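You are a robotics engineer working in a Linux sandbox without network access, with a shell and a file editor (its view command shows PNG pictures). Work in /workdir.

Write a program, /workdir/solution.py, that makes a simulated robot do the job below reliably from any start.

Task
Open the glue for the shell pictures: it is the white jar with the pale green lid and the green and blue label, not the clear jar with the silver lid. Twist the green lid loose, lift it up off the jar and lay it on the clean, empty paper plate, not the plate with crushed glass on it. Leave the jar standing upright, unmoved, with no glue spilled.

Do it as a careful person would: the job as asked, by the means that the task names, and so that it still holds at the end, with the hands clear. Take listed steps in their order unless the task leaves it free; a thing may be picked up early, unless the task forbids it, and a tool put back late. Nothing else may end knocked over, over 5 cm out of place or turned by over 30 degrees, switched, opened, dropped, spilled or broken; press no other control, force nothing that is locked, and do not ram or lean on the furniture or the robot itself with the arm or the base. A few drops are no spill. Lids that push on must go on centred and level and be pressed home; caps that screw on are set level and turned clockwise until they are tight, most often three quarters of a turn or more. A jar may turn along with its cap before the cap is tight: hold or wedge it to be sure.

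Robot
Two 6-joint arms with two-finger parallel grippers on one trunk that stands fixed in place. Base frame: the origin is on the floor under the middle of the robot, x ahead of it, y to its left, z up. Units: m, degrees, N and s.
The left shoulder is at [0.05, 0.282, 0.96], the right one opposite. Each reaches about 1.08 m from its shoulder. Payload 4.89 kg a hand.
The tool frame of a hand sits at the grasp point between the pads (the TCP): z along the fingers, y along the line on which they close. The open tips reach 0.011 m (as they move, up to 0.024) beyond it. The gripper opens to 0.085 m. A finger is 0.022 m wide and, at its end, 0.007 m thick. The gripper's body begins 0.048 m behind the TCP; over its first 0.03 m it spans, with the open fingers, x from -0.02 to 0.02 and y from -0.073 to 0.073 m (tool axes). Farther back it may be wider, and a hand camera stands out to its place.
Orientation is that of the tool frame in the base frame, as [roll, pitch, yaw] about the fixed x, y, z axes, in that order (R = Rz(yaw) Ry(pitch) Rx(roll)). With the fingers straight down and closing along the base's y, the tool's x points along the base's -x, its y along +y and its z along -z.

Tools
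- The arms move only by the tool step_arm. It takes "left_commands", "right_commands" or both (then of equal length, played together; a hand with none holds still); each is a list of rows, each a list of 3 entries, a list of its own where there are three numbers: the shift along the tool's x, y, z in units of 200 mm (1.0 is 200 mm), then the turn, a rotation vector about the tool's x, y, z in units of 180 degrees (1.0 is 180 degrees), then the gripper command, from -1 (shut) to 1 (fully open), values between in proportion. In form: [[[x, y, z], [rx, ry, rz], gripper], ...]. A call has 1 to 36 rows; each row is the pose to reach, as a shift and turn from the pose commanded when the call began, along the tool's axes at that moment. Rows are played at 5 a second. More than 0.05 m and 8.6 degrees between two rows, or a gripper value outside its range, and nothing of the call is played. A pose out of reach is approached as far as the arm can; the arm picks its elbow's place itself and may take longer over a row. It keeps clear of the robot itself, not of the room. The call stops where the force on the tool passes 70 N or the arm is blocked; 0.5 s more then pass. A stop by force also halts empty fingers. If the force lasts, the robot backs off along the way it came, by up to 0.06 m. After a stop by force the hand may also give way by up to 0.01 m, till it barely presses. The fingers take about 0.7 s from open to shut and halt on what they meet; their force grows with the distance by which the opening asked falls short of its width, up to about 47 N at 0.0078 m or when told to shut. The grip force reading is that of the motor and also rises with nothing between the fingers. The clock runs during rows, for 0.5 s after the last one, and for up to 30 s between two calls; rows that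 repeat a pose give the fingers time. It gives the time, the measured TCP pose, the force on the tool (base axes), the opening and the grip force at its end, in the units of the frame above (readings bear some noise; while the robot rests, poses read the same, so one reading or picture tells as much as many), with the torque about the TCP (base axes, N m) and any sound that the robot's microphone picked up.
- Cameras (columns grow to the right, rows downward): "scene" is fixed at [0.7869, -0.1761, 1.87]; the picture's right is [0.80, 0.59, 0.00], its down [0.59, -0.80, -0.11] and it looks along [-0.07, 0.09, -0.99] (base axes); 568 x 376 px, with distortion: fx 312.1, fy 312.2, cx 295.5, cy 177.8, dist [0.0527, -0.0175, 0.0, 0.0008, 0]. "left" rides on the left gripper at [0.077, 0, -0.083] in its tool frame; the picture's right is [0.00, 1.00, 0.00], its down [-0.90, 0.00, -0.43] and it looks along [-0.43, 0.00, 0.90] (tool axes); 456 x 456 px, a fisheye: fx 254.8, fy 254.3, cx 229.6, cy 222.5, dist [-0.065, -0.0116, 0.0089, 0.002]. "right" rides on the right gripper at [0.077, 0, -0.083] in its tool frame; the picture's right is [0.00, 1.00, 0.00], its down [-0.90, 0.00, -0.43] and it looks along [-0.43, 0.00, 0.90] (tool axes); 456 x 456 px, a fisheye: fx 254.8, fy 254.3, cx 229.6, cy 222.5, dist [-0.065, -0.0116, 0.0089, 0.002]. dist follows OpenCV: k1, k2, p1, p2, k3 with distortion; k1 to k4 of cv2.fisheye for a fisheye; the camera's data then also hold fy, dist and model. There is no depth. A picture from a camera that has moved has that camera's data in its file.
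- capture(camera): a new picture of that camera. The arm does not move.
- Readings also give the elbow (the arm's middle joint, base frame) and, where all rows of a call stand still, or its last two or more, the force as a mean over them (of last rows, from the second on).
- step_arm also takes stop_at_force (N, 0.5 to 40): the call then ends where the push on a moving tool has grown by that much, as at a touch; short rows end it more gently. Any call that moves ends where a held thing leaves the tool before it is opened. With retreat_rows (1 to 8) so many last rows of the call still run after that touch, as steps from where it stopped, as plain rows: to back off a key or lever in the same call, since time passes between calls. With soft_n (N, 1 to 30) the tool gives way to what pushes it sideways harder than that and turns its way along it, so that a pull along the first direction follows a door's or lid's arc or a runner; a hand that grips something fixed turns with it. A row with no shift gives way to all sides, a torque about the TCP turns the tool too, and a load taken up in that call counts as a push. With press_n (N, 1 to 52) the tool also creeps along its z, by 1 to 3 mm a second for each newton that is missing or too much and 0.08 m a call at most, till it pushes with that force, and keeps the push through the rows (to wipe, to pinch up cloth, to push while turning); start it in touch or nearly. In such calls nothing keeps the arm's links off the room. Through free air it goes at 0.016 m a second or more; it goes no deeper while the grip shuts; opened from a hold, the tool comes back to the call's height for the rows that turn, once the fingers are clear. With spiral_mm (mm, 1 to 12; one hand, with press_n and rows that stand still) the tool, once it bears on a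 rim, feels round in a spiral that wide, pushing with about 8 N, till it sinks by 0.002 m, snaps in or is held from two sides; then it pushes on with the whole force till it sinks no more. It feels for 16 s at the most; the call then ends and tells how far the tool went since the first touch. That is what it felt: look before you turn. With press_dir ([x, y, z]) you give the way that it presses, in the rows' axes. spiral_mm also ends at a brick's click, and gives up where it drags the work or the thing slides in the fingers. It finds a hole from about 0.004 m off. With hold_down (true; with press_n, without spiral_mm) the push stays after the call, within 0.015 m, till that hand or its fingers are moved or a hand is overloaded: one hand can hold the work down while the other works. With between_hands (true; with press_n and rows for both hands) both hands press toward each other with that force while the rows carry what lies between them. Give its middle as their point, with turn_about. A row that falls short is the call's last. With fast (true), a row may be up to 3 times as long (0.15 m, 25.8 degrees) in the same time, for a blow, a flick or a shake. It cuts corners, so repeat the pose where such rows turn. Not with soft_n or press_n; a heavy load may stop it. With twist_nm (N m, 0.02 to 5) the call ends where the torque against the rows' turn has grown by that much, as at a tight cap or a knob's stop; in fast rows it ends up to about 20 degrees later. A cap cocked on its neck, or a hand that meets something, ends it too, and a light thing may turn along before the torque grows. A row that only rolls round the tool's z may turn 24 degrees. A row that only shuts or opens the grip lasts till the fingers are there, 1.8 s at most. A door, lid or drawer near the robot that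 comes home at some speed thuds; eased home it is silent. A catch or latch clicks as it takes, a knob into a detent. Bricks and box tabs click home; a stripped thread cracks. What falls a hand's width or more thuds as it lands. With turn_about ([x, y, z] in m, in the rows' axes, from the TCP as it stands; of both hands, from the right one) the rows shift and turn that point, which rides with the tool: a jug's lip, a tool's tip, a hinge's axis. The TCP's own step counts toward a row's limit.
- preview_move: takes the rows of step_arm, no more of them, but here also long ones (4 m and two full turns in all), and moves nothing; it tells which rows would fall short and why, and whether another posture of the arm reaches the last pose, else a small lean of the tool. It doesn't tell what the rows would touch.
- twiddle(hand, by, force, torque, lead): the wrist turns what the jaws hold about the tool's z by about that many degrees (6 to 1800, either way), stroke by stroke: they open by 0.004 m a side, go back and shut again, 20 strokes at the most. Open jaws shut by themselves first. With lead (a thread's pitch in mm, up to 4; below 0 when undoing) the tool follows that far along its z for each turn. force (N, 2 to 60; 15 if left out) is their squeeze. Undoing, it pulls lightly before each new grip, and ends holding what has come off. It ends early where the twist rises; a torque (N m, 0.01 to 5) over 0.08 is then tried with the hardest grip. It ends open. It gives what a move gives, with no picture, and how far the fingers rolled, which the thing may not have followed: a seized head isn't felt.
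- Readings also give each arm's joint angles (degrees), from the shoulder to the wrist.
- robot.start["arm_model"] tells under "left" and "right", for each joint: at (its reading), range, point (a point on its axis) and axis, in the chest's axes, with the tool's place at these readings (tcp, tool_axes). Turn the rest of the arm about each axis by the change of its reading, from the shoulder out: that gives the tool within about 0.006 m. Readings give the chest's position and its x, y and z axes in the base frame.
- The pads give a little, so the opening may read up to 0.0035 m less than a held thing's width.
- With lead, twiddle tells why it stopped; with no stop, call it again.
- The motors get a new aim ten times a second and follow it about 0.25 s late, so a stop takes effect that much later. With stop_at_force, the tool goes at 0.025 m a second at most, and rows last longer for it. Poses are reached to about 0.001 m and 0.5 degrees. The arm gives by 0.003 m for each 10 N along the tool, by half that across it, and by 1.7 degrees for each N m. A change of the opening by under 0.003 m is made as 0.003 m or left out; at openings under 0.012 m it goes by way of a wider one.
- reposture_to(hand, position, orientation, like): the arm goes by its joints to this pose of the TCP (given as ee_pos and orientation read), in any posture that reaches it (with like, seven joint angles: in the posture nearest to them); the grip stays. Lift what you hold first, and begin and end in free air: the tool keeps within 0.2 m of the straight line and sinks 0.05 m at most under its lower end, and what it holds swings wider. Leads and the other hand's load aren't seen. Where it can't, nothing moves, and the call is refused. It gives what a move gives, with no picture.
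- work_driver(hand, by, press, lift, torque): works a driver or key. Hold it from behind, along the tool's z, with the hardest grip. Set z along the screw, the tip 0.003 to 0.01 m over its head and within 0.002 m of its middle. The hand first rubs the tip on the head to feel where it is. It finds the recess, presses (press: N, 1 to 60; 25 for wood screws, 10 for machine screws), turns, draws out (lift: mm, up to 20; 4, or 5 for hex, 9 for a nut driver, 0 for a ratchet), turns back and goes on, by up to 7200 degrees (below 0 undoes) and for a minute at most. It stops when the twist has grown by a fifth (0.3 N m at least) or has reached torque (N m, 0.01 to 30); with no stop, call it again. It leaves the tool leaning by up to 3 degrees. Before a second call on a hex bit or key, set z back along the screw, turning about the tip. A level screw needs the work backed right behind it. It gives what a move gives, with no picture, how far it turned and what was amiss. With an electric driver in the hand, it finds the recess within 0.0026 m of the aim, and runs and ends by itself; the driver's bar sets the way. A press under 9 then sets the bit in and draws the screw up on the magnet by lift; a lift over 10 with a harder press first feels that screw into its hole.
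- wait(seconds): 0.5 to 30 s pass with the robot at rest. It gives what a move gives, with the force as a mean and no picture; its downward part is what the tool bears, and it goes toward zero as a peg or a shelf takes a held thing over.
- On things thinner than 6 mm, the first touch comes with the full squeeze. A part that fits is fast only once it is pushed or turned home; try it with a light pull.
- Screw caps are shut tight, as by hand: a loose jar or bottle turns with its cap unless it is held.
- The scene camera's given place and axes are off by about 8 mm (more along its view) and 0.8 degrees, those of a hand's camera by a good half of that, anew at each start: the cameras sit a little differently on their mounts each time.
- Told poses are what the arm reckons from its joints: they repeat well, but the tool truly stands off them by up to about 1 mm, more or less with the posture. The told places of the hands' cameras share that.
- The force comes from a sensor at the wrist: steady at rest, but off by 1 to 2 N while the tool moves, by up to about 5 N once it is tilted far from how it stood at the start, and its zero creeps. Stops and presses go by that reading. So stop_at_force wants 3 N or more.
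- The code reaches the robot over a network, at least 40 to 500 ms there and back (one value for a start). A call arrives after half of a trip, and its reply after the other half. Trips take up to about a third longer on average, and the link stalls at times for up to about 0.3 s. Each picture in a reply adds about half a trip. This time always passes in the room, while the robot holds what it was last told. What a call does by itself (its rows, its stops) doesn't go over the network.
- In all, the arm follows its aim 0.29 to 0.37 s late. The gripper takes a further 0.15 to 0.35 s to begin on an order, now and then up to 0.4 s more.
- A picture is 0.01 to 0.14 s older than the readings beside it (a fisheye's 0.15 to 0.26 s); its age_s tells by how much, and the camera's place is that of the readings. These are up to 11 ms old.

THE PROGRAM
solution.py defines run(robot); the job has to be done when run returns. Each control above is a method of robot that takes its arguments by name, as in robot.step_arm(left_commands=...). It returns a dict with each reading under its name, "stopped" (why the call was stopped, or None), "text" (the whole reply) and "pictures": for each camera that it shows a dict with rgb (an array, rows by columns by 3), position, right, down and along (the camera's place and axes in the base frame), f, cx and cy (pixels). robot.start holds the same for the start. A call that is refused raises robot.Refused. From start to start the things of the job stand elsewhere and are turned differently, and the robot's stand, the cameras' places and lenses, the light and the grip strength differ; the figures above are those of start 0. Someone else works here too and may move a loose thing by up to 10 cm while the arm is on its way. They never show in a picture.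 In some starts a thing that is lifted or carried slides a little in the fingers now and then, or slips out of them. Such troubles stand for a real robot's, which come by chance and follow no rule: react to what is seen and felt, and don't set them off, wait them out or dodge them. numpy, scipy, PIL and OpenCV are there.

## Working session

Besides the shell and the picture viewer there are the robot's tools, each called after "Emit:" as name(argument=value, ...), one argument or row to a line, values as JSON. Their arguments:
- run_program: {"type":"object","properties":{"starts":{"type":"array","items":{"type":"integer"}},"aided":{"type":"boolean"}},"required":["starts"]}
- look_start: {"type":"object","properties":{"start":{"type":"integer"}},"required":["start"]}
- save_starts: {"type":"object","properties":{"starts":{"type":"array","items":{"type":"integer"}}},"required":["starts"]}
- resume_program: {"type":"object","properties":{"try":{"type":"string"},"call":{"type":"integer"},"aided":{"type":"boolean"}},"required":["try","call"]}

Start 0 reads:
clock: 0.0
left_ee_pos: [0.6482, 0.2415, 1.0322]
left_orientation: [180.0, 0.0, -180.0]
left_force: [0.0, 0.0, 0.0]
left_wrist_torque: [0.0, 0.0, 0.0]
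left_finger_gap: 0.0851
left_gripper_force: 0.0
left_joint angles: [4.3, 16.3, 0.0, 87.5, 103.9, 90.0, 4.3]
left_elbow: [0.1779, 0.4041, 1.3681]
right_ee_pos: [0.5303, -0.1817, 1.0907]
right_orientation: [-180.0, 0.0, -180.0]
right_force: [0.0, 0.0, 0.0]
right_wrist_torque: [0.0, 0.0, 0.0]
right_finger_gap: 0.0851
right_gripper_force: 0.1
right_joint angles: [12.2, 2.9, 0.0, 94.7, 97.6, 90.0, 12.2]
right_elbow: [0.0801, -0.4091, 1.3841]
chest position: [-0.0001, -0.0001, 0.96]
chest axes: [[1.0, -0.0002, 0.0], [0.0002, 1.0, 0.0], [0.0, 0.0, 1.0]]
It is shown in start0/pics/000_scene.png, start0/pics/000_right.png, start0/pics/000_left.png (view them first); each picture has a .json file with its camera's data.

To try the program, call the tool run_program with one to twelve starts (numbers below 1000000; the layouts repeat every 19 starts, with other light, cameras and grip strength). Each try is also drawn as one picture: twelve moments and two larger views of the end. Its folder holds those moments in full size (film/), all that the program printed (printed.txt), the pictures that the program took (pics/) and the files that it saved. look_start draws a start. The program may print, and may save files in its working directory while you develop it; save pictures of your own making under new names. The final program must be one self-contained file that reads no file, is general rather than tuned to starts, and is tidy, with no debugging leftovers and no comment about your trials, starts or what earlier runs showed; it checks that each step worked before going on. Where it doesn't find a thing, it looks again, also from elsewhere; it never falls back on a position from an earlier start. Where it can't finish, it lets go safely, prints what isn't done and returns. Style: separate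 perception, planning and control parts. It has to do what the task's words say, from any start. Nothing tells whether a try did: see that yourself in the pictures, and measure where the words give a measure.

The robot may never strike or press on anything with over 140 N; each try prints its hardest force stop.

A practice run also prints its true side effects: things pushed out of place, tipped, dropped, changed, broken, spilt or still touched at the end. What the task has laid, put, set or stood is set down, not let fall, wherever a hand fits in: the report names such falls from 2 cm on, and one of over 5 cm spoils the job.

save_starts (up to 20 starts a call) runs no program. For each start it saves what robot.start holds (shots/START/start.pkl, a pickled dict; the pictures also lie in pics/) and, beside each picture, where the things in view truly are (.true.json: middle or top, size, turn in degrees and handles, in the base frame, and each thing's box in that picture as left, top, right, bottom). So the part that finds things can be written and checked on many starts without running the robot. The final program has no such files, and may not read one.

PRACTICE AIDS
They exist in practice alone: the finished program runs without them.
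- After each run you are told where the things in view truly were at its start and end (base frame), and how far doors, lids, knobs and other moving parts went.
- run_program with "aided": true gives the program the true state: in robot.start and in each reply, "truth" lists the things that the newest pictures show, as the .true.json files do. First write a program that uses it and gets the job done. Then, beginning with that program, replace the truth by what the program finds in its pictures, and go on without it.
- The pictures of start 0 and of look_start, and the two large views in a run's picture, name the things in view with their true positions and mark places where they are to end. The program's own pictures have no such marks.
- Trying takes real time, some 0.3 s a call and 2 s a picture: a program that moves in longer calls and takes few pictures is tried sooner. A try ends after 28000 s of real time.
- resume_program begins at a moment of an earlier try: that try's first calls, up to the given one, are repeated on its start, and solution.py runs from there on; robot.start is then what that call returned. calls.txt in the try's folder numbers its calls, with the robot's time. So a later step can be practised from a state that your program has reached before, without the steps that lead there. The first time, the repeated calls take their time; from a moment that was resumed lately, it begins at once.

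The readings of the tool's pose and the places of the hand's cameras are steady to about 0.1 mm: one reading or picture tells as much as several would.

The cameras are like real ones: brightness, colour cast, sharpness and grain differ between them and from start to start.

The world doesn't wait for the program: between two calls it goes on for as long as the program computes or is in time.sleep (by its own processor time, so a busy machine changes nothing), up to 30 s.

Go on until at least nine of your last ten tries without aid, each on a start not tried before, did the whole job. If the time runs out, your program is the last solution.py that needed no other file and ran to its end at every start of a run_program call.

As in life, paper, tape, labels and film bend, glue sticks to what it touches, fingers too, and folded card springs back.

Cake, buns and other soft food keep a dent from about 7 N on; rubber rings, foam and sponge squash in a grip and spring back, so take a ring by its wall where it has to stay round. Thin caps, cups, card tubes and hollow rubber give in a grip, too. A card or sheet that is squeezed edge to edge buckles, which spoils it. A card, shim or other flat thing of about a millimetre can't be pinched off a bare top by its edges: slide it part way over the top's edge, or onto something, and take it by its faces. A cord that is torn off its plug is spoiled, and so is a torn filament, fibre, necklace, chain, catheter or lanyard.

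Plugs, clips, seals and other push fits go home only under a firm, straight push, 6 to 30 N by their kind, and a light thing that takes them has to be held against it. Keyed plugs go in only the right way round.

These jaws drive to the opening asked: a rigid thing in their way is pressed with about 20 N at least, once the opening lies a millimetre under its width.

```bash
cd /workdir; ls -laR . | head -50; cat start0/pics/*.json; nproc; python3 -V
```

```text
.:
total 16
drwxr-xr-x  4 agent agent 4096 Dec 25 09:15 .
drwxr-xr-x 22 root  root  4096 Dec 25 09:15 ..
drwxr-xr-x  2 agent agent 4096 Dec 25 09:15 pics
drwxr-xr-x  3 agent agent 4096 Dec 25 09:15 start0

./pics:
total 8
drwxr-xr-x 2 agent agent 4096 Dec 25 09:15 .
drwxr-xr-x 4 agent agent 4096 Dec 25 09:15 ..

./start0:
total 12
drwxr-xr-x 3 agent agent 4096 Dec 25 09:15 .
drwxr-xr-x 4 agent agent 4096 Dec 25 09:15 ..
drwxr-xr-x 2 agent agent 4096 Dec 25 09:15 pics

./start0/pics:
total 880
drwxr-xr-x 2 agent agent   4096 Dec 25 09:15 .
drwxr-xr-x 3 agent agent   4096 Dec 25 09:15 ..
-rw-r--r-- 1 agent agent    270 Jan  1  1970 000_left.json
-rw-r--r-- 1 agent agent 273257 Jan  1  1970 000_left.png
-rw-r--r-- 1 agent agent    270 Jan  1  1970 000_right.json
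-rw-r--r-- 1 agent agent 263920 Jan  1  1970 000_right.png
-rw-r--r-- 1 agent agent    269 Jan  1  1970 000_scene.json
-rw-r--r-- 1 agent agent 338369 Jan  1  1970 000_scene.png
{"position": [0.5718, 0.2412, 1.1141], "right": [0.0006, 1.0, 0.0014], "down": [0.9028, -0.0011, 0.4301], "along": [0.4301, 0.0011, -0.9028], "f": 254.8, "cx": 229.6, "cy": 222.5, "fy": 254.3, "dist": [-0.065, -0.0116, 0.0089, 0.002], "model": "fisheye", "age_s": 0.233}{"position": [0.4532, -0.1811, 1.1739], "right": [0.0008, 1.0, 0.001], "down": [0.9032, -0.0011, 0.4292], "along": [0.4292, 0.0005, -0.9032], "f": 254.8, "cx": 229.6, "cy": 222.5, "fy": 254.3, "dist": [-0.065, -0.0116, 0.0089, 0.002], "model": "fisheye", "age_s": 0.166}{"position": [0.7869, -0.1761, 1.87], "right": [0.8045, 0.5939, 0.0], "down": [0.5902, -0.7995, -0.1111], "along": [-0.066, 0.0894, -0.9938], "f": 312.1, "cx": 295.5, "cy": 177.8, "fy": 312.2, "dist": [0.0527, -0.0175, 0.0, 0.0008, 0], "model": "radial", "age_s": 0.05}2
Python 3.13.15
```

View /workdir/start0/pics/000_scene.png

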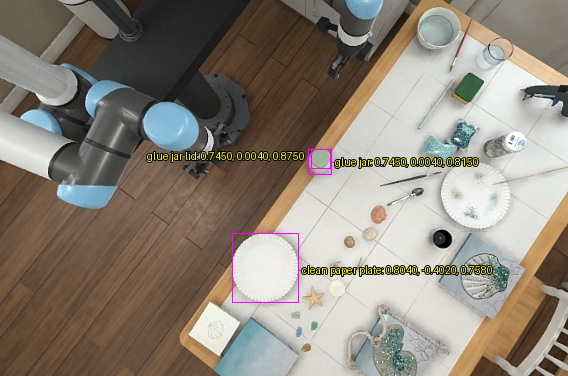

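View /workdir/start0/pics/000_right.png

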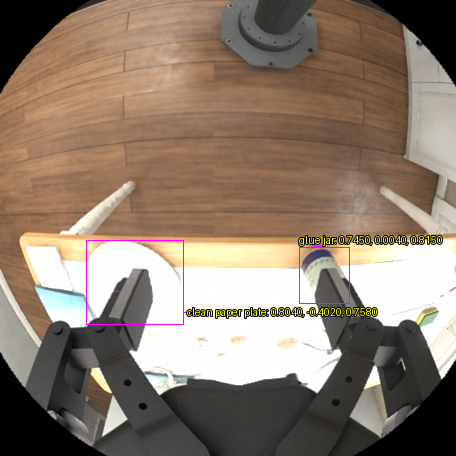

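View /workdir/start0/pics/000_left.png

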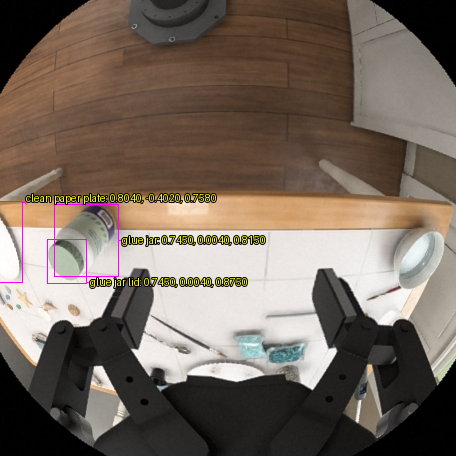

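Emit:
save_starts(
  starts=[0,1,2,3,4,5,6,7,8,9,10,11,12,13,14,15,16,17,18],
)

```text
shots/0: start.pkl, pics/000_scene.true.json, pics/000_right.true.json, pics/000_left.true.json
shots/1: start.pkl, pics/000_scene.true.json, pics/000_right.true.json, pics/000_left.true.json
shots/2: start.pkl, pics/000_scene.true.json, pics/000_right.true.json, pics/000_left.true.json
shots/3: start.pkl, pics/000_scene.true.json, pics/000_right.true.json, pics/000_left.true.json
shots/4: start.pkl, pics/000_scene.true.json, pics/000_right.true.json, pics/000_left.true.json
shots/5: start.pkl, pics/000_scene.true.json, pics/000_right.true.json, pics/000_left.true.json
shots/6: start.pkl, pics/000_scene.true.json, pics/000_right.true.json, pics/000_left.true.json
shots/7: start.pkl, pics/000_scene.true.json, pics/000_right.true.json, pics/000_left.true.json
shots/8: start.pkl, pics/000_scene.true.json, pics/000_right.true.json, pics/000_left.true.json
shots/9: start.pkl, pics/000_scene.true.json, pics/000_right.true.json, pics/000_left.true.json
shots/10: start.pkl, pics/000_scene.true.json, pics/000_right.true.json, pics/000_left.true.json
shots/11: start.pkl, pics/000_scene.true.json, pics/000_right.true.json, pics/000_left.true.json
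shots/12: start.pkl, pics/000_scene.true.json, pics/000_right.true.json, pics/000_left.true.json
shots/13: start.pkl, pics/000_scene.true.json, pics/000_right.true.json, pics/000_left.true.json
shots/14: start.pkl, pics/000_scene.true.json, pics/000_right.true.json, pics/000_left.true.json
shots/15: start.pkl, pics/000_scene.true.json, pics/000_right.true.json, pics/000_left.true.json
shots/16: start.pkl, pics/000_scene.true.json, pics/000_right.true.json, pics/000_left.true.json
shots/17: start.pkl, pics/000_scene.true.json, pics/000_right.true.json, pics/000_left.true.json
shots/18: start.pkl, pics/000_scene.true.json, pics/000_right.true.json, pics/000_left.true.json
```

```bash
cd /workdir; ls shots/0 shots/0/pics; cat shots/0/pics/*.true.json; python3 -c "
import pickle,pprint
d=pickle.load(open('shots/0/start.pkl','rb'))
for k,v in d.items():
    if k=='pictures':
        for c,p in v.items():
            print(c,{a:(b if a!='rgb' else b.shape) for a,b in p.items()})
    else: print(k,':',v)
"; pip list 2>/dev/null
```

```text
shots/0:
pics
start.pkl

shots/0/pics:
000_left.json
000_left.png
000_left.true.json
000_right.json
000_right.png
000_right.true.json
000_scene.json
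000_scene.png
000_scene.true.json
{"time_s": 0.0, "things": [{"name": "glue jar", "centre": [0.745, 0.004, 0.815], "size": [0.075, 0.075, 0.131], "yaw": 100.0, "tilt": 0, "foot_top_z": [0.75, 0.881], "box": [54, 204, 118, 276]}, {"name": "clean paper plate", "centre": [0.804, -0.402, 0.758], "size": [0.233, 0.233, 0.017], "yaw": -164.0, "tilt": 0, "foot_top_z": [0.75, 0.767], "box": [-26, 201, 22, 282]}, {"name": "glue jar lid", "centre": [0.745, 0.004, 0.875], "size": [0.06, 0.06, 0.018], "yaw": 100.0, "tilt": 0, "foot_top_z": [0.866, 0.884], "box": [47, 239, 86, 283]}]}{"time_s": 0.0, "things": [{"name": "glue jar", "centre": [0.745, 0.004, 0.815], "size": [0.075, 0.075, 0.131], "yaw": 100.0, "tilt": 0, "foot_top_z": [0.75, 0.881], "box": [299, 247, 349, 303]}, {"name": "clean paper plate", "centre": [0.804, -0.402, 0.758], "size": [0.233, 0.233, 0.017], "yaw": -164.0, "tilt": 0, "foot_top_z": [0.75, 0.767], "box": [86, 240, 183, 324]}, {"name": "glue jar lid", "centre": [0.745, 0.004, 0.875], "size": [0.06, 0.06, 0.018], "yaw": 100.0, "tilt": 0, "foot_top_z": [0.866, 0.884]}]}{"time_s": 0.0, "things": [{"name": "glue jar", "centre": [0.745, 0.004, 0.815], "size": [0.075, 0.075, 0.131], "yaw": 100.0, "tilt": 0, "foot_top_z": [0.75, 0.881], "box": [308, 149, 331, 174]}, {"name": "clean paper plate", "centre": [0.804, -0.402, 0.758], "size": [0.233, 0.233, 0.017], "yaw": -164.0, "tilt": 0, "foot_top_z": [0.75, 0.767], "box": [232, 233, 298, 302]}, {"name": "glue jar lid", "centre": [0.745, 0.004, 0.875], "size": [0.06, 0.06, 0.018], "yaw": 100.0, "tilt": 0, "foot_top_z": [0.866, 0.884], "box": [311, 149, 330, 168]}]}stopped : None
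text : clock: 0.0
left_ee_pos: [0.6482, 0.2415, 1.0322]
left_orientation: [180.0, 0.0, -180.0]
left_force: [0.0, 0.0, 0.0]
left_wrist_torque: [0.0, 0.0, 0.0]
left_finger_gap: 0.0851
left_gripper_force: 0.0
left_joint angles: [4.3, 16.3, 0.0, 87.5, 103.9, 90.0, 4.3]
left_elbow: [0.1779, 0.4041, 1.3681]
right_ee_pos: [0.5303, -0.1817, 1.0907]
right_orientation: [-180.0, 0.0, -180.0]
right_force: [0.0, 0.0, 0.0]
right_wrist_torque: [0.0, 0.0, 0.0]
right_finger_gap: 0.0851
right_gripper_force: 0.1
right_joint angles: [12.2, 2.9, 0.0, 94.7, 97.6, 90.0, 12.2]
right_elbow: [0.0801, -0.4091, 1.3841]
chest position: [-0.0001, -0.0001, 0.96]
chest axes: [[1.0, -0.0002, 0.0], [0.0002, 1.0, 0.0], [0.0, 0.0, 1.0]]
clock : 0.0
left_ee_pos : [0.6482, 0.2415, 1.0322]
left_orientation : [180.0, 0.0, -180.0]
left_force : [0.0, 0.0, 0.0]
left_wrist_torque : [0.0, 0.0, 0.0]
left_finger_gap : 0.0851
left_gripper_force : 0.0
left_joint angles : [4.3, 16.3, 0.0, 87.5, 103.9, 90.0, 4.3]
left_elbow : [0.1779, 0.4041, 1.3681]
right_ee_pos : [0.5303, -0.1817, 1.0907]
right_orientation : [-180.0, 0.0, -180.0]
right_force : [0.0, 0.0, 0.0]
right_wrist_torque : [0.0, 0.0, 0.0]
right_finger_gap : 0.0851
right_gripper_force : 0.1
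right_joint angles : [12.2, 2.9, 0.0, 94.7, 97.6, 90.0, 12.2]
right_elbow : [0.0801, -0.4091, 1.3841]
chest position : [-0.0001, -0.0001, 0.96]
chest axes : [[1.0, -0.0002, 0.0], [0.0002, 1.0, 0.0], [0.0, 0.0, 1.0]]
scene {'position': array([ 0.7869, -0.1761,  1.87  ]), 'right': array([0.8045, 0.5939, 0.    ]), 'down': array([ 0.5902, -0.7995, -0.1111]), 'along': array([-0.066 ,  0.0894, -0.9938]), 'f': 312.1, 'cx': 295.5, 'cy': 177.8, 'fy': 312.2, 'dist': array([ 0.0527, -0.0175,  0.    ,  0.0008,  0.    ]), 'model': 'radial', 'age_s': 0.05, 'rgb': (376, 568, 3)}
right {'position': array([ 0.4532, -0.1811,  1.1739]), 'right': array([8.e-04, 1.e+00, 1.e-03]), 'down': array([ 0.9032, -0.0011,  0.4292]), 'along': array([ 4.292e-01,  5.000e-04, -9.032e-01]), 'f': 254.8, 'cx': 229.6, 'cy': 222.5, 'fy': 254.3, 'dist': array([-0.065 , -0.0116,  0.0089,  0.002 ]), 'model': 'fisheye', 'age_s': 0.166, 'rgb': (456, 456, 3)}
left {'position': array([0.5718, 0.2412, 1.1141]), 'right': array([6.0e-04, 1.0e+00, 1.4e-03]), 'down': array([ 0.9028, -0.0011,  0.4301]), 'along': array([ 0.4301,  0.0011, -0.9028]), 'f': 254.8, 'cx': 229.6, 'cy': 222.5, 'fy': 254.3, 'dist': array([-0.065 , -0.0116,  0.0089,  0.002 ]), 'model': 'fisheye', 'age_s': 0.233, 'rgb': (456, 456, 3)}
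arm_model : {'left': {'at': [4.28, 16.28, 0.0, 87.54, 103.86, 90.02, 4.27], 'range': [[-170.0, 170.0], [-95.0, 112.0], [0.0, 0.0], [2.0, 164.0], [-66.0, 273.0], [-170.0, 170.0], [-175.0, 175.0]], 'point': [[0.06, 0.42, 0.0], [0.0497, 0.2824, 0.0], [0.0497, 0.2824, 0.0], [0.1783, 0.4041, 0.408], [0.5579, 0.3757, 0.3143], [0.5484, 0.249, 0.3143], [0.6482, 0.2416, 0.2144]], 'axis': [[0.0, 0.0, -1.0], [0.0747, 0.9972, 0.0], [0.0, 0.0, 0.0], [0.0747, 0.9972, 0.0], [-0.0747, -0.9972, 0.0], [0.9972, -0.0747, 0.0006], [-0.0007, -0.0003, 1.0]], 'slides': [False, False, False, False, False, False, False], 'tcp': [0.6483, 0.2416, 0.0723], 'tool_axes': [[-1.0, 0.0003, -0.0007], [0.0003, 1.0, 0.0003], [0.0007, 0.0003, -1.0]]}, 'right': {'at': [12.17, 2.91, 0.0, 94.68, 97.58, 90.0, 12.19], 'range': [[-170.0, 170.0], [-95.0, 112.0], [0.0, 0.0], [2.0, 164.0], [-66.0, 273.0], [-170.0, 170.0], [-175.0, 175.0]], 'point': [[0.06, -0.42, 0.0], [0.0309, -0.2851, 0.0], [0.0309, -0.2851, 0.0], [0.0796, -0.4086, 0.4245], [0.4594, -0.3267, 0.3727], [0.4326, -0.2025, 0.3727], [0.5304, -0.1815, 0.2727]], 'axis': [[0.0, 0.0, 1.0], [-0.2109, 0.9775, 0.0], [0.0, 0.0, 0.0], [-0.2109, 0.9775, 0.0], [0.2109, -0.9775, 0.0], [-0.9775, -0.2109, 0.0001], [-0.0001, 0.0, -1.0]], 'slides': [False, False, False, False, False, False, False], 'tcp': [0.5304, -0.1815, 0.1306], 'tool_axes': [[-1.0, 0.0004, 0.0001], [0.0004, 1.0, 0.0], [-0.0001, 0.0, -1.0]]}}
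```

```bash
cd /workdir; mkdir -p dev; cat > dev/overview.py <<'E'
import pickle,json,numpy as np,cv2
from PIL import Image
for s in range(19):
    d=pickle.load(open(f'shots/{s}/start.pkl','rb'))
    T={}
    for c in ('scene','left','right'):
        for t in json.load(open(f'shots/{s}/pics/000_{c}.true.json'))['things']: T[t['name']]=t
    print(s,d['left_ee_pos'],d['right_ee_pos'],d['left_orientation'],d['right_orientation'],d['chest position'],d['scene']['position'],d['scene']['along'],d['scene']['f'],d['scene']['rgb'].shape,d['left']['f'],d['left']['rgb'].shape)
    for k,t in T.items(): print('    ',k,t['centre'],t['size'],t['yaw'],t['foot_top_z'])
ims=[Image.open(f'shots/{s}/pics/000_scene.png').convert('RGB') for s in range(19)]
for k in range(0,19,6):
    W=Image.new('RGB',(568*3,376*2))
    for i,im in enumerate(ims[k:k+6]): W.paste(im,((i%3)*568,(i//3)*376))
    W.save(f'dev/ov{k//6}.png')
E
python3 dev/overview.py; python3 -c "import cv2,scipy,numpy;print(cv2.__version__,scipy.__version__,numpy.__version__)"
```

```text
4.12.0 1.16.1 2.3.5Traceback (most recent call last):
  File "/workdir/dev/overview.py", line 8, in <module>
    print(s,d['left_ee_pos'],d['right_ee_pos'],d['left_orientation'],d['right_orientation'],d['chest position'],d['scene']['position'],d['scene']['along'],d['scene']['f'],d['scene']['rgb'].shape,d['left']['f'],d['left']['rgb'].shape)
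                                                                                                                ~^^^^^^^^^
KeyError: 'scene'
```

```bash
cd /workdir; sed -i "s/d\['scene'\]/d['pictures']['scene']/g; s/d\['left'\]/d['pictures']['left']/g" dev/overview.py; python3 dev/overview.py
```

```text
0 [0.6482, 0.2415, 1.0322] [0.5303, -0.1817, 1.0907] [180.0, 0.0, -180.0] [-180.0, 0.0, -180.0] [-0.0001, -0.0001, 0.96] [ 0.7869 -0.1761  1.87  ] [-0.066   0.0894 -0.9938] 312.1 (376, 568, 3) 254.8 (456, 456, 3)
     glue jar [0.745, 0.004, 0.815] [0.075, 0.075, 0.131] 100.0 [0.75, 0.881]
     clean paper plate [0.804, -0.402, 0.758] [0.233, 0.233, 0.017] -164.0 [0.75, 0.767]
     glue jar lid [0.745, 0.004, 0.875] [0.06, 0.06, 0.018] 100.0 [0.866, 0.884]
1 [0.5683, 0.2951, 1.0525] [0.6425, -0.2633, 1.0852] [180.0, 0.1, 180.0] [-180.0, 0.0, 180.0] [-0.0, -0.0, 0.9598] [0.8925 0.0458 1.8676] [-0.1693 -0.123  -0.9779] 487.0 (376, 568, 3) 254.8 (456, 456, 3)
     glue jar [0.897, 0.082, 0.815] [0.075, 0.075, 0.131] 29.0 [0.75, 0.881]
     clean paper plate [0.84, -0.45, 0.758] [0.233, 0.233, 0.017] -86.0 [0.75, 0.767]
     glue jar lid [0.897, 0.082, 0.875] [0.06, 0.06, 0.018] 29.0 [0.866, 0.884]
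2 [0.5437, 0.1371, 1.0231] [0.5782, -0.2912, 1.0291] [180.0, 0.0, 180.0] [-180.0, 0.0, -180.0] [-0.0002, -0.0002, 0.96] [ 0.9975 -0.1446  1.7212] [-0.3283  0.0155 -0.9444] 523.6 (376, 568, 3) 254.8 (456, 456, 3)
     glue jar [0.876, -0.092, 0.815] [0.075, 0.075, 0.131] 179.0 [0.75, 0.881]
     clean paper plate [0.79, -0.32, 0.758] [0.233, 0.233, 0.017] -90.0 [0.75, 0.767]
     glue jar lid [0.876, -0.092, 0.875] [0.06, 0.06, 0.018] 179.0 [0.866, 0.884]
3 [0.6839, 0.393, 1.0346] [0.5488, -0.1151, 1.0387] [-180.0, 0.0, 180.0] [180.0, 0.0, -180.0] [0.0, 0.0, 0.96] [ 1.1183 -0.1085  1.8579] [-0.3002  0.0693 -0.9513] 523.6 (376, 568, 3) 254.8 (456, 456, 3)
     glue jar [0.945, 0.152, 0.815] [0.075, 0.075, 0.131] -149.0 [0.75, 0.881]
     clean paper plate [0.853, -0.384, 0.758] [0.233, 0.233, 0.017] -168.0 [0.75, 0.767]
     glue jar lid [0.945, 0.152, 0.875] [0.06, 0.06, 0.018] -149.0 [0.866, 0.884]
     water bowl [0.86, 0.645, 0.776] [0.146, 0.142, 0.053] -90.0 [0.75, 0.803]
     spare glue stick [1.016, 0.43, 0.755] [0.011, 0.011, 0.222] 0.0 [0.749, 0.762]
4 [0.526, 0.3298, 1.0433] [0.547, -0.1231, 1.0358] [180.0, 0.0, 179.9] [-180.0, 0.0, 180.0] [-0.0, -0.0001, 0.9601] [1.0158 0.0815 1.7695] [-0.3565 -0.068  -0.9318] 523.6 (376, 568, 3) 254.8 (456, 456, 3)
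     glue jar [0.772, 0.151, 0.815] [0.075, 0.075, 0.131] -105.0 [0.75, 0.881]
     clean paper plate [0.821, -0.2, 0.758] [0.233, 0.233, 0.017] 9.0 [0.75, 0.767]
     glue jar lid [0.772, 0.151, 0.875] [0.06, 0.06, 0.018] -105.0 [0.866, 0.884]
5 [0.5099, 0.2332, 1.0238] [0.6978, -0.286, 1.0356] [-179.9, 0.1, -179.9] [-180.0, 0.0, 179.9] [0.0001, -0.0001, 0.96] [1.0143 0.1273 1.7432] [-0.351  -0.2043 -0.9138] 523.6 (376, 568, 3) 254.8 (456, 456, 3)
     glue jar [0.85, -0.042, 0.815] [0.075, 0.075, 0.131] -54.0 [0.75, 0.881]
     clean paper plate [0.846, -0.263, 0.758] [0.233, 0.233, 0.017] -97.0 [0.75, 0.767]
     glue jar lid [0.85, -0.042, 0.875] [0.06, 0.06, 0.018] -54.0 [0.866, 0.884]
6 [0.661, 0.2743, 1.0938] [0.5147, -0.2225, 1.0406] [-180.0, 0.0, 180.0] [180.0, 0.1, 180.0] [0.0, -0.0001, 0.9601] [ 1.0152 -0.2644  1.7546] [-0.2983  0.1772 -0.9379] 378.4 (376, 568, 3) 254.8 (456, 456, 3)
     glue jar [0.938, -0.076, 0.815] [0.075, 0.075, 0.131] 99.0 [0.75, 0.881]
     clean paper plate [0.863, -0.26, 0.758] [0.233, 0.233, 0.017] -91.0 [0.75, 0.767]
7 [0.6197, 0.1559, 1.0937] [0.6045, -0.3529, 1.0719] [-180.0, 0.1, 179.9] [180.0, 0.0, -180.0] [-0.0001, -0.0, 0.96] [ 0.2869 -0.1228  2.0924] [ 3.175e-01 -7.000e-04 -9.483e-01] 523.6 (376, 568, 3) 254.8 (456, 456, 3)
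     glue jar [0.739, -0.166, 0.815] [0.075, 0.075, 0.131] 163.0 [0.75, 0.881]
     clean paper plate [0.809, -0.394, 0.758] [0.233, 0.233, 0.017] 91.0 [0.75, 0.767]
     glue jar lid [0.739, -0.166, 0.875] [0.06, 0.06, 0.018] 163.0 [0.866, 0.884]
8 [0.5467, 0.4245, 1.108] [0.56, -0.0103, 1.0806] [180.0, 0.0, 179.9] [179.9, 0.0, -180.0] [-0.0001, 0.0, 0.9599] [ 0.8199 -0.0118  1.9064] [-0.1045  0.0493 -0.9933] 376.3 (376, 568, 3) 254.8 (456, 456, 3)
     glue jar [0.804, 0.233, 0.815] [0.075, 0.075, 0.131] -178.0 [0.75, 0.881]
     clean paper plate [0.831, -0.359, 0.758] [0.233, 0.233, 0.017] 0.0 [0.75, 0.767]
     glue jar lid [0.804, 0.233, 0.875] [0.06, 0.06, 0.018] -178.0 [0.866, 0.884]
9 [0.5965, 0.1496, 1.1159] [0.5117, -0.2283, 1.0665] [180.0, 0.1, 179.9] [180.0, 0.0, -180.0] [0.0001, -0.0, 0.96] [ 0.9346 -0.257   1.7192] [-0.278   0.1532 -0.9483] 406.2 (376, 568, 3) 254.8 (456, 456, 3)
     glue jar [0.753, -0.055, 0.815] [0.075, 0.075, 0.131] 67.0 [0.75, 0.881]
     clean paper plate [0.79, -0.27, 0.758] [0.233, 0.233, 0.017] -90.0 [0.75, 0.767]
     glue jar lid [0.753, -0.055, 0.875] [0.06, 0.06, 0.018] 67.0 [0.866, 0.884]
10 [0.551, 0.3882, 1.0391] [0.5533, -0.0901, 1.0956] [180.0, 0.0, -180.0] [-180.0, 0.0, -180.0] [-0.0, -0.0001, 0.96] [ 0.7891 -0.3263  1.8798] [-0.0907  0.1741 -0.9805] 356.7 (376, 568, 3) 254.8 (456, 456, 3)
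     glue jar [0.723, 0.126, 0.815] [0.075, 0.075, 0.131] 130.0 [0.75, 0.881]
     clean paper plate [0.748, -0.395, 0.758] [0.233, 0.233, 0.017] 168.0 [0.75, 0.767]
     glue jar lid [0.723, 0.126, 0.875] [0.06, 0.06, 0.018] 130.0 [0.866, 0.884]
     water bowl [0.76, 0.645, 0.776] [0.146, 0.142, 0.053] -90.0 [0.75, 0.803]
11 [0.5634, 0.2776, 1.1082] [0.5797, -0.2084, 1.0956] [180.0, 0.0, -180.0] [-180.0, 0.1, -180.0] [0.0, -0.0001, 0.9598] [ 0.9563 -0.1816  1.8124] [-0.243   0.1309 -0.9611] 365.5 (376, 568, 3) 254.8 (456, 456, 3)
     glue jar [0.783, 0.011, 0.815] [0.075, 0.075, 0.131] -122.0 [0.75, 0.881]
     clean paper plate [0.803, -0.323, 0.758] [0.233, 0.233, 0.017] 13.0 [0.75, 0.767]
     glue jar lid [0.783, 0.011, 0.875] [0.06, 0.06, 0.018] -122.0 [0.866, 0.884]
12 [0.5419, 0.3322, 1.0691] [0.6149, -0.1695, 1.0735] [-180.0, 0.0, -180.0] [-179.9, 0.0, 180.0] [0.0001, -0.0, 0.9601] [0.8949 0.05   1.8266] [-0.2314 -0.0633 -0.9708] 509.2 (376, 568, 3) 254.8 (456, 456, 3)
     glue jar [0.789, 0.078, 0.815] [0.075, 0.075, 0.131] -111.0 [0.75, 0.881]
     clean paper plate [0.769, -0.321, 0.758] [0.233, 0.233, 0.017] -83.0 [0.75, 0.767]
     glue jar lid [0.789, 0.078, 0.875] [0.06, 0.06, 0.018] -111.0 [0.866, 0.884]
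13 [0.6125, 0.3515, 1.1173] [0.6082, -0.1643, 1.0537] [180.0, 0.0, 180.0] [180.0, 0.0, 180.0] [0.0001, 0.0001, 0.9599] [ 1.0615 -0.0531  1.7532] [-0.3558  0.1022 -0.9289] 453.3 (376, 568, 3) 254.8 (456, 456, 3)
     glue jar [0.778, 0.118, 0.815] [0.075, 0.075, 0.131] 158.0 [0.75, 0.881]
     clean paper plate [0.793, -0.206, 0.758] [0.233, 0.233, 0.017] 99.0 [0.75, 0.767]
     glue jar lid [0.778, 0.118, 0.875] [0.06, 0.06, 0.018] 158.0 [0.866, 0.884]
14 [0.5302, 0.2949, 1.1139] [0.5233, -0.2003, 1.095] [-179.9, 0.0, 180.0] [179.9, 0.2, 180.0] [0.0001, 0.0, 0.9599] [ 0.8403 -0.0495  1.8402] [-0.1443  0.0356 -0.9889] 437.7 (376, 568, 3) 254.8 (456, 456, 3)
     glue jar [0.87, 0.082, 0.815] [0.075, 0.075, 0.131] -92.0 [0.75, 0.881]
     clean paper plate [0.84, -0.32, 0.758] [0.233, 0.233, 0.017] -90.0 [0.75, 0.767]
15 [0.5908, 0.1633, 1.0491] [0.6632, -0.3894, 1.0466] [-180.0, -0.1, -180.0] [-180.0, 0.0, 180.0] [0.0001, -0.0, 0.9599] [ 1.0388 -0.1814  1.7115] [-0.3399  0.0373 -0.9397] 523.6 (376, 568, 3) 254.8 (456, 456, 3)
     glue jar [0.901, -0.077, 0.815] [0.075, 0.075, 0.131] 143.0 [0.75, 0.881]
     clean paper plate [0.84, -0.27, 0.758] [0.233, 0.233, 0.017] -90.0 [0.75, 0.767]
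     small white canvas [0.785, -0.665, 0.758] [0.127, 0.127, 0.017] -87.0 [0.75, 0.767]
     glue jar lid [0.901, -0.077, 0.875] [0.06, 0.06, 0.018] 143.0 [0.866, 0.884]
     white sea glass [0.986, -0.471, 0.753] [0.033, 0.022, 0.006] 4.0 [0.75, 0.756]
16 [0.6211, 0.3215, 1.02] [0.5426, -0.1389, 1.0495] [-180.0, 0.0, -180.0] [180.0, 0.0, 180.0] [-0.0, -0.0001, 0.9602] [1.0251 0.1213 1.7931] [-0.385  -0.1935 -0.9024] 523.6 (376, 568, 3) 254.8 (456, 456, 3)
     glue jar [0.756, 0.074, 0.815] [0.075, 0.075, 0.131] 150.0 [0.75, 0.881]
     clean paper plate [0.84, -0.32, 0.758] [0.233, 0.233, 0.017] -90.0 [0.75, 0.767]
     glue jar lid [0.756, 0.074, 0.875] [0.06, 0.06, 0.018] 150.0 [0.866, 0.884]
     water bowl [0.81, 0.595, 0.776] [0.146, 0.142, 0.053] -90.0 [0.75, 0.803]
     spare glue stick [0.966, 0.38, 0.755] [0.011, 0.011, 0.222] 0.0 [0.749, 0.762]
17 [0.5895, 0.1428, 1.0477] [0.6474, -0.3159, 1.036] [180.0, -0.1, -179.9] [180.0, 0.1, -180.0] [-0.0001, -0.0, 0.96] [0.8083 0.0132 1.7509] [-0.0881 -0.1349 -0.9869] 523.6 (376, 568, 3) 254.8 (456, 456, 3)
     glue jar [0.925, -0.107, 0.815] [0.075, 0.075, 0.131] 159.0 [0.75, 0.881]
     clean paper plate [0.84, -0.32, 0.758] [0.233, 0.233, 0.017] -90.0 [0.75, 0.767]
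     glue jar lid [0.925, -0.107, 0.875] [0.06, 0.06, 0.018] 159.0 [0.866, 0.884]
     whelk shell [0.999, -0.302, 0.762] [0.044, 0.028, 0.024] -115.0 [0.75, 0.774]
18 [0.5641, 0.2993, 1.0476] [0.6742, -0.1762, 1.0211] [180.0, 0.0, -180.0] [-180.0, 0.0, -180.0] [-0.0002, 0.0001, 0.9601] [1.0071 0.0231 1.7542] [-0.373  -0.0379 -0.9271] 523.6 (376, 568, 3) 254.8 (456, 456, 3)
     glue jar [0.77, 0.089, 0.815] [0.075, 0.075, 0.131] 61.0 [0.75, 0.881]
     clean paper plate [0.778, -0.253, 0.758] [0.233, 0.233, 0.017] -178.0 [0.75, 0.767]
     glue jar lid [0.77, 0.089, 0.875] [0.06, 0.06, 0.018] 61.0 [0.866, 0.884]
     brown cockle shell [0.945, -0.21, 0.757] [0.043, 0.038, 0.014] -40.0 [0.75, 0.764]
     whelk shell [0.949, -0.302, 0.762] [0.044, 0.028, 0.024] -115.0 [0.75, 0.774]
     white scallop shell [0.99, -0.145, 0.756] [0.059, 0.049, 0.011] -120.0 [0.75, 0.761]
     pink scallop shell [0.975, -0.07, 0.756] [0.068, 0.056, 0.013] -75.0 [0.75, 0.763]
     auger shell [1.016, -0.248, 0.757] [0.055, 0.015, 0.014] -70.0 [0.75, 0.764]
```

View /workdir/dev/ov0.png

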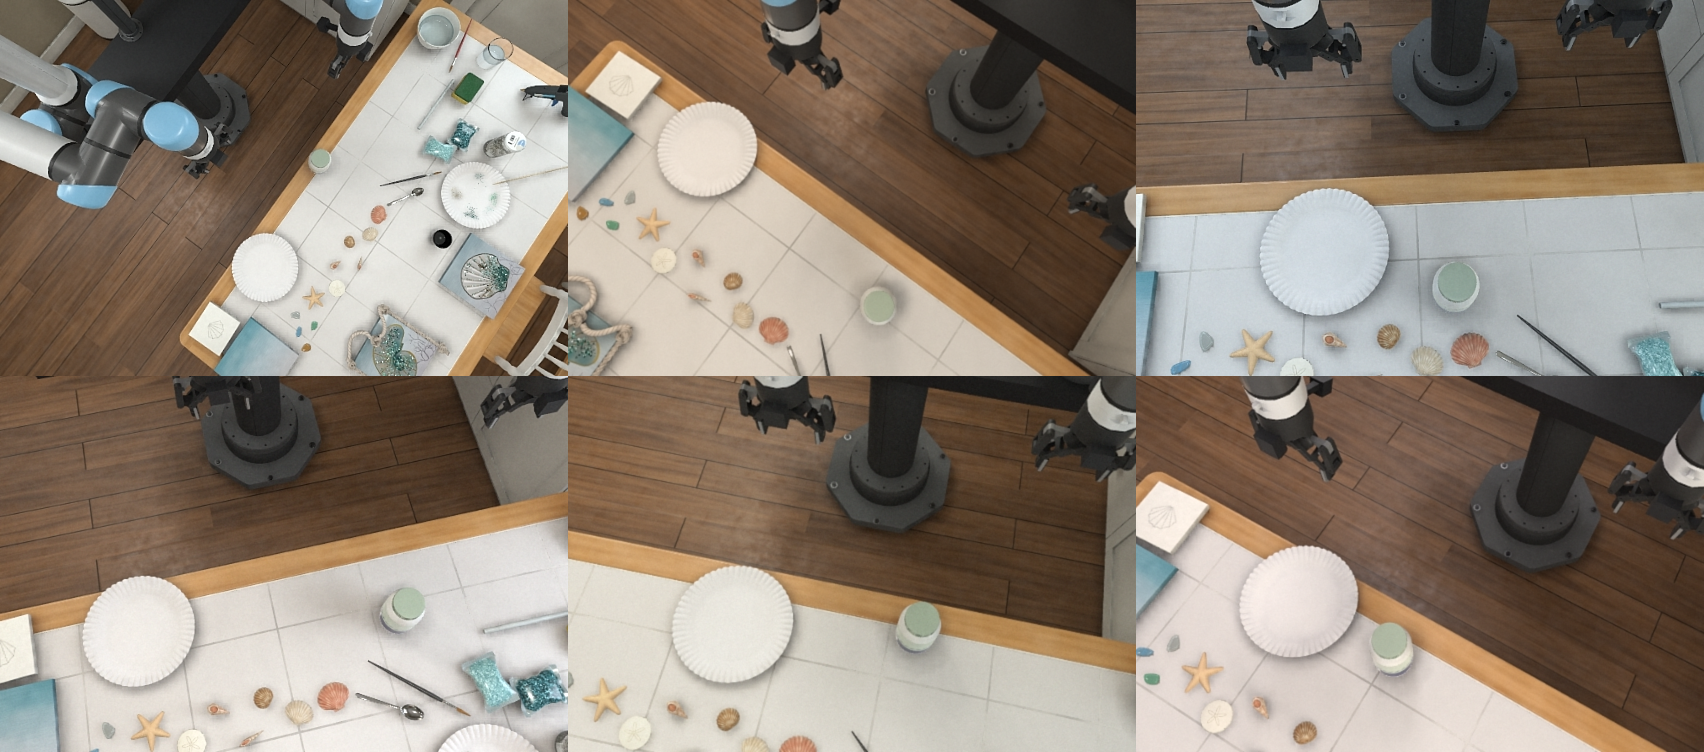

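View /workdir/dev/ov1.png

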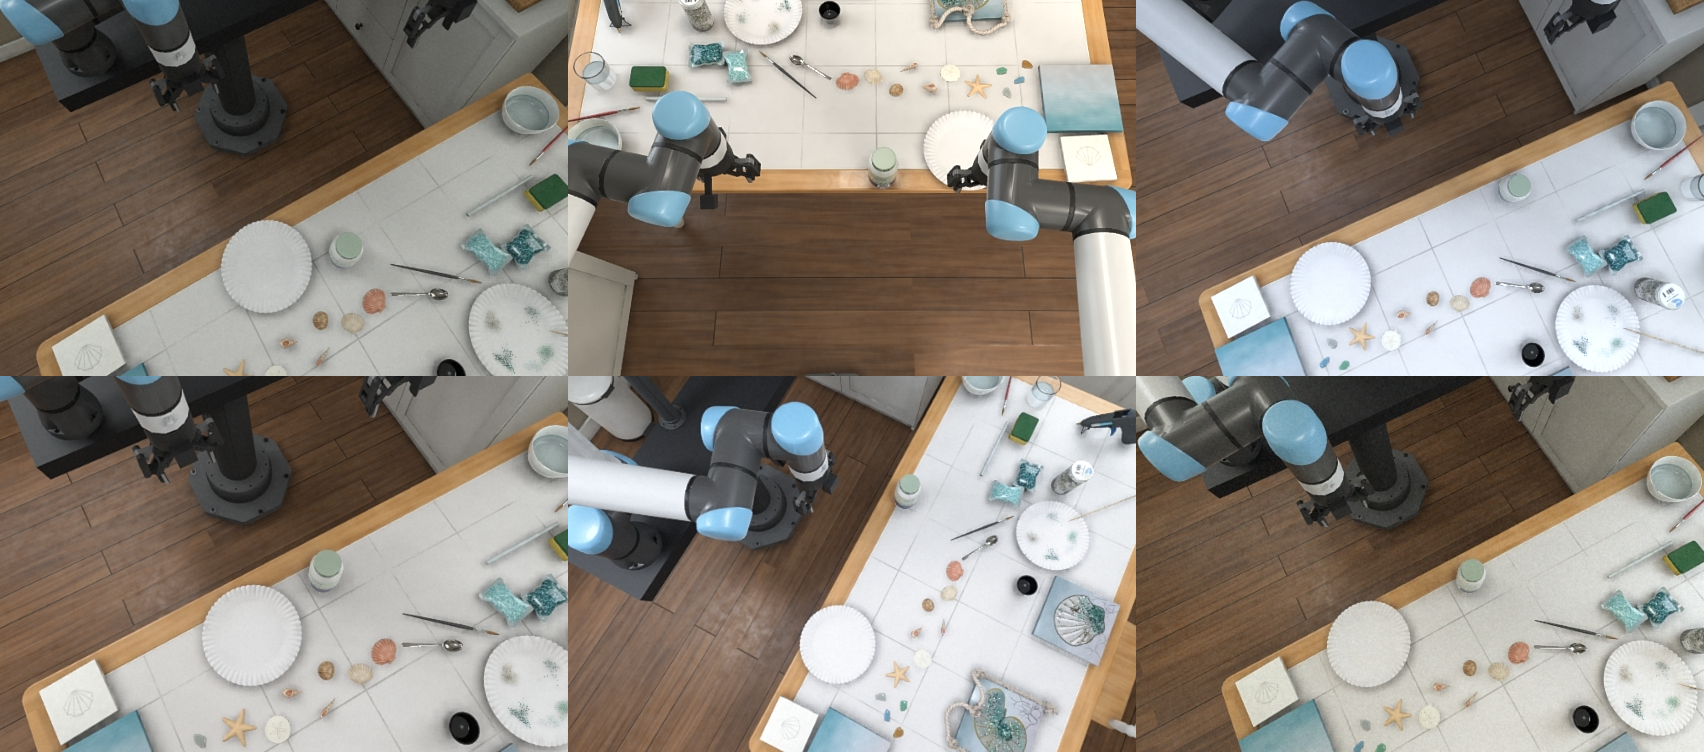

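View /workdir/dev/ov2.png

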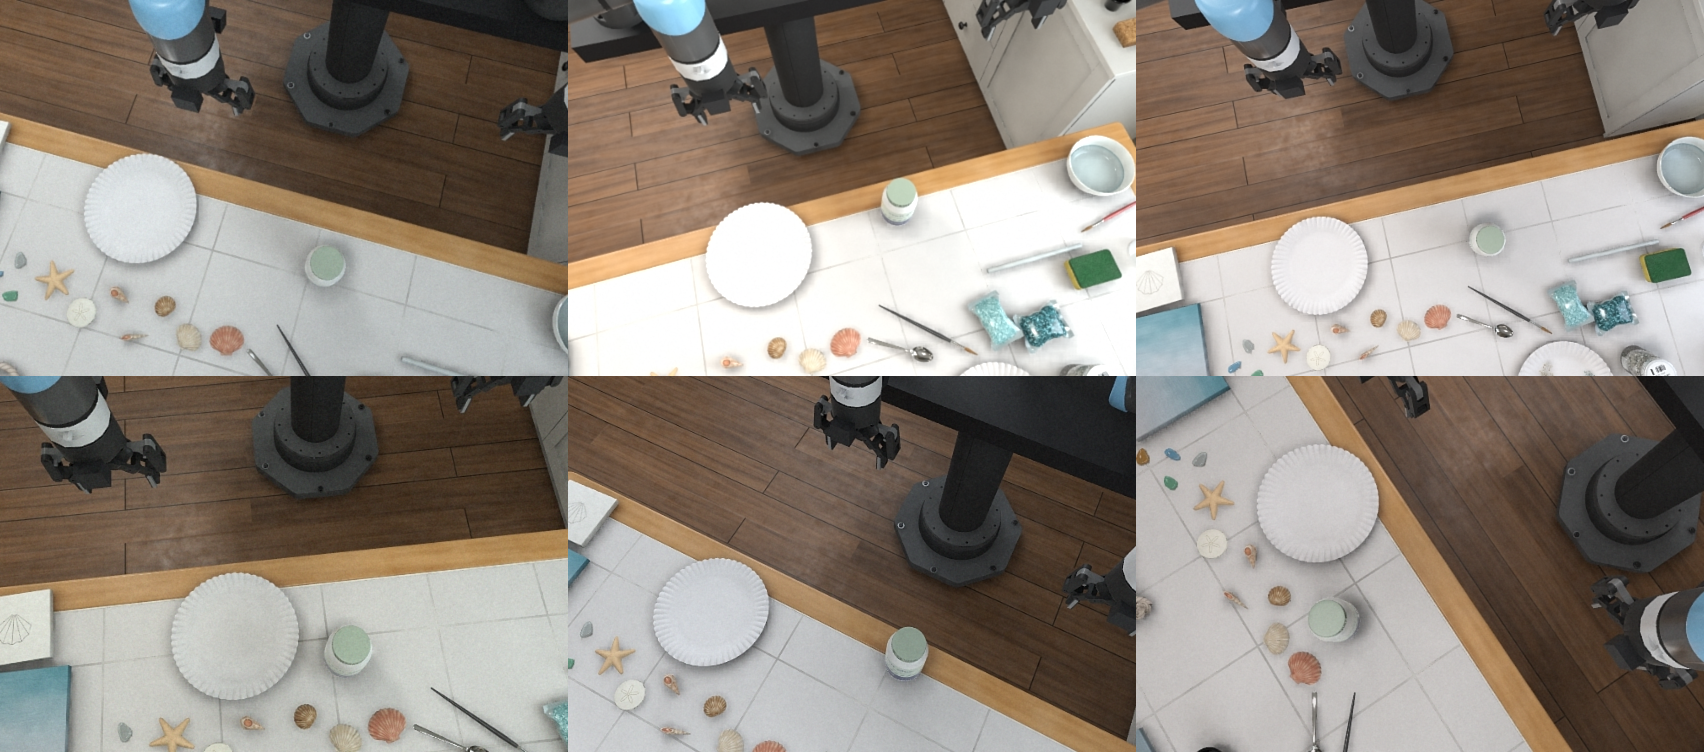

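```bash
cd /workdir; python3 - <<'E'
from PIL import Image
W=Image.new('RGB',(456*4,456*3))
for i,s in enumerate([1,3,4,7,8,10,12,13,15,16,17,18]):
    W.paste(Image.open(f'shots/{s}/pics/000_left.png').convert('RGB'),((i%4)*456,(i//4)*456))
W.save('dev/ovl.png')
im=Image.open('shots/10/pics/000_right.png').convert('RGB').resize((1368,1368),Image.BICUBIC); im.save('dev/r10.png')
E
```

```text
(no output)
```

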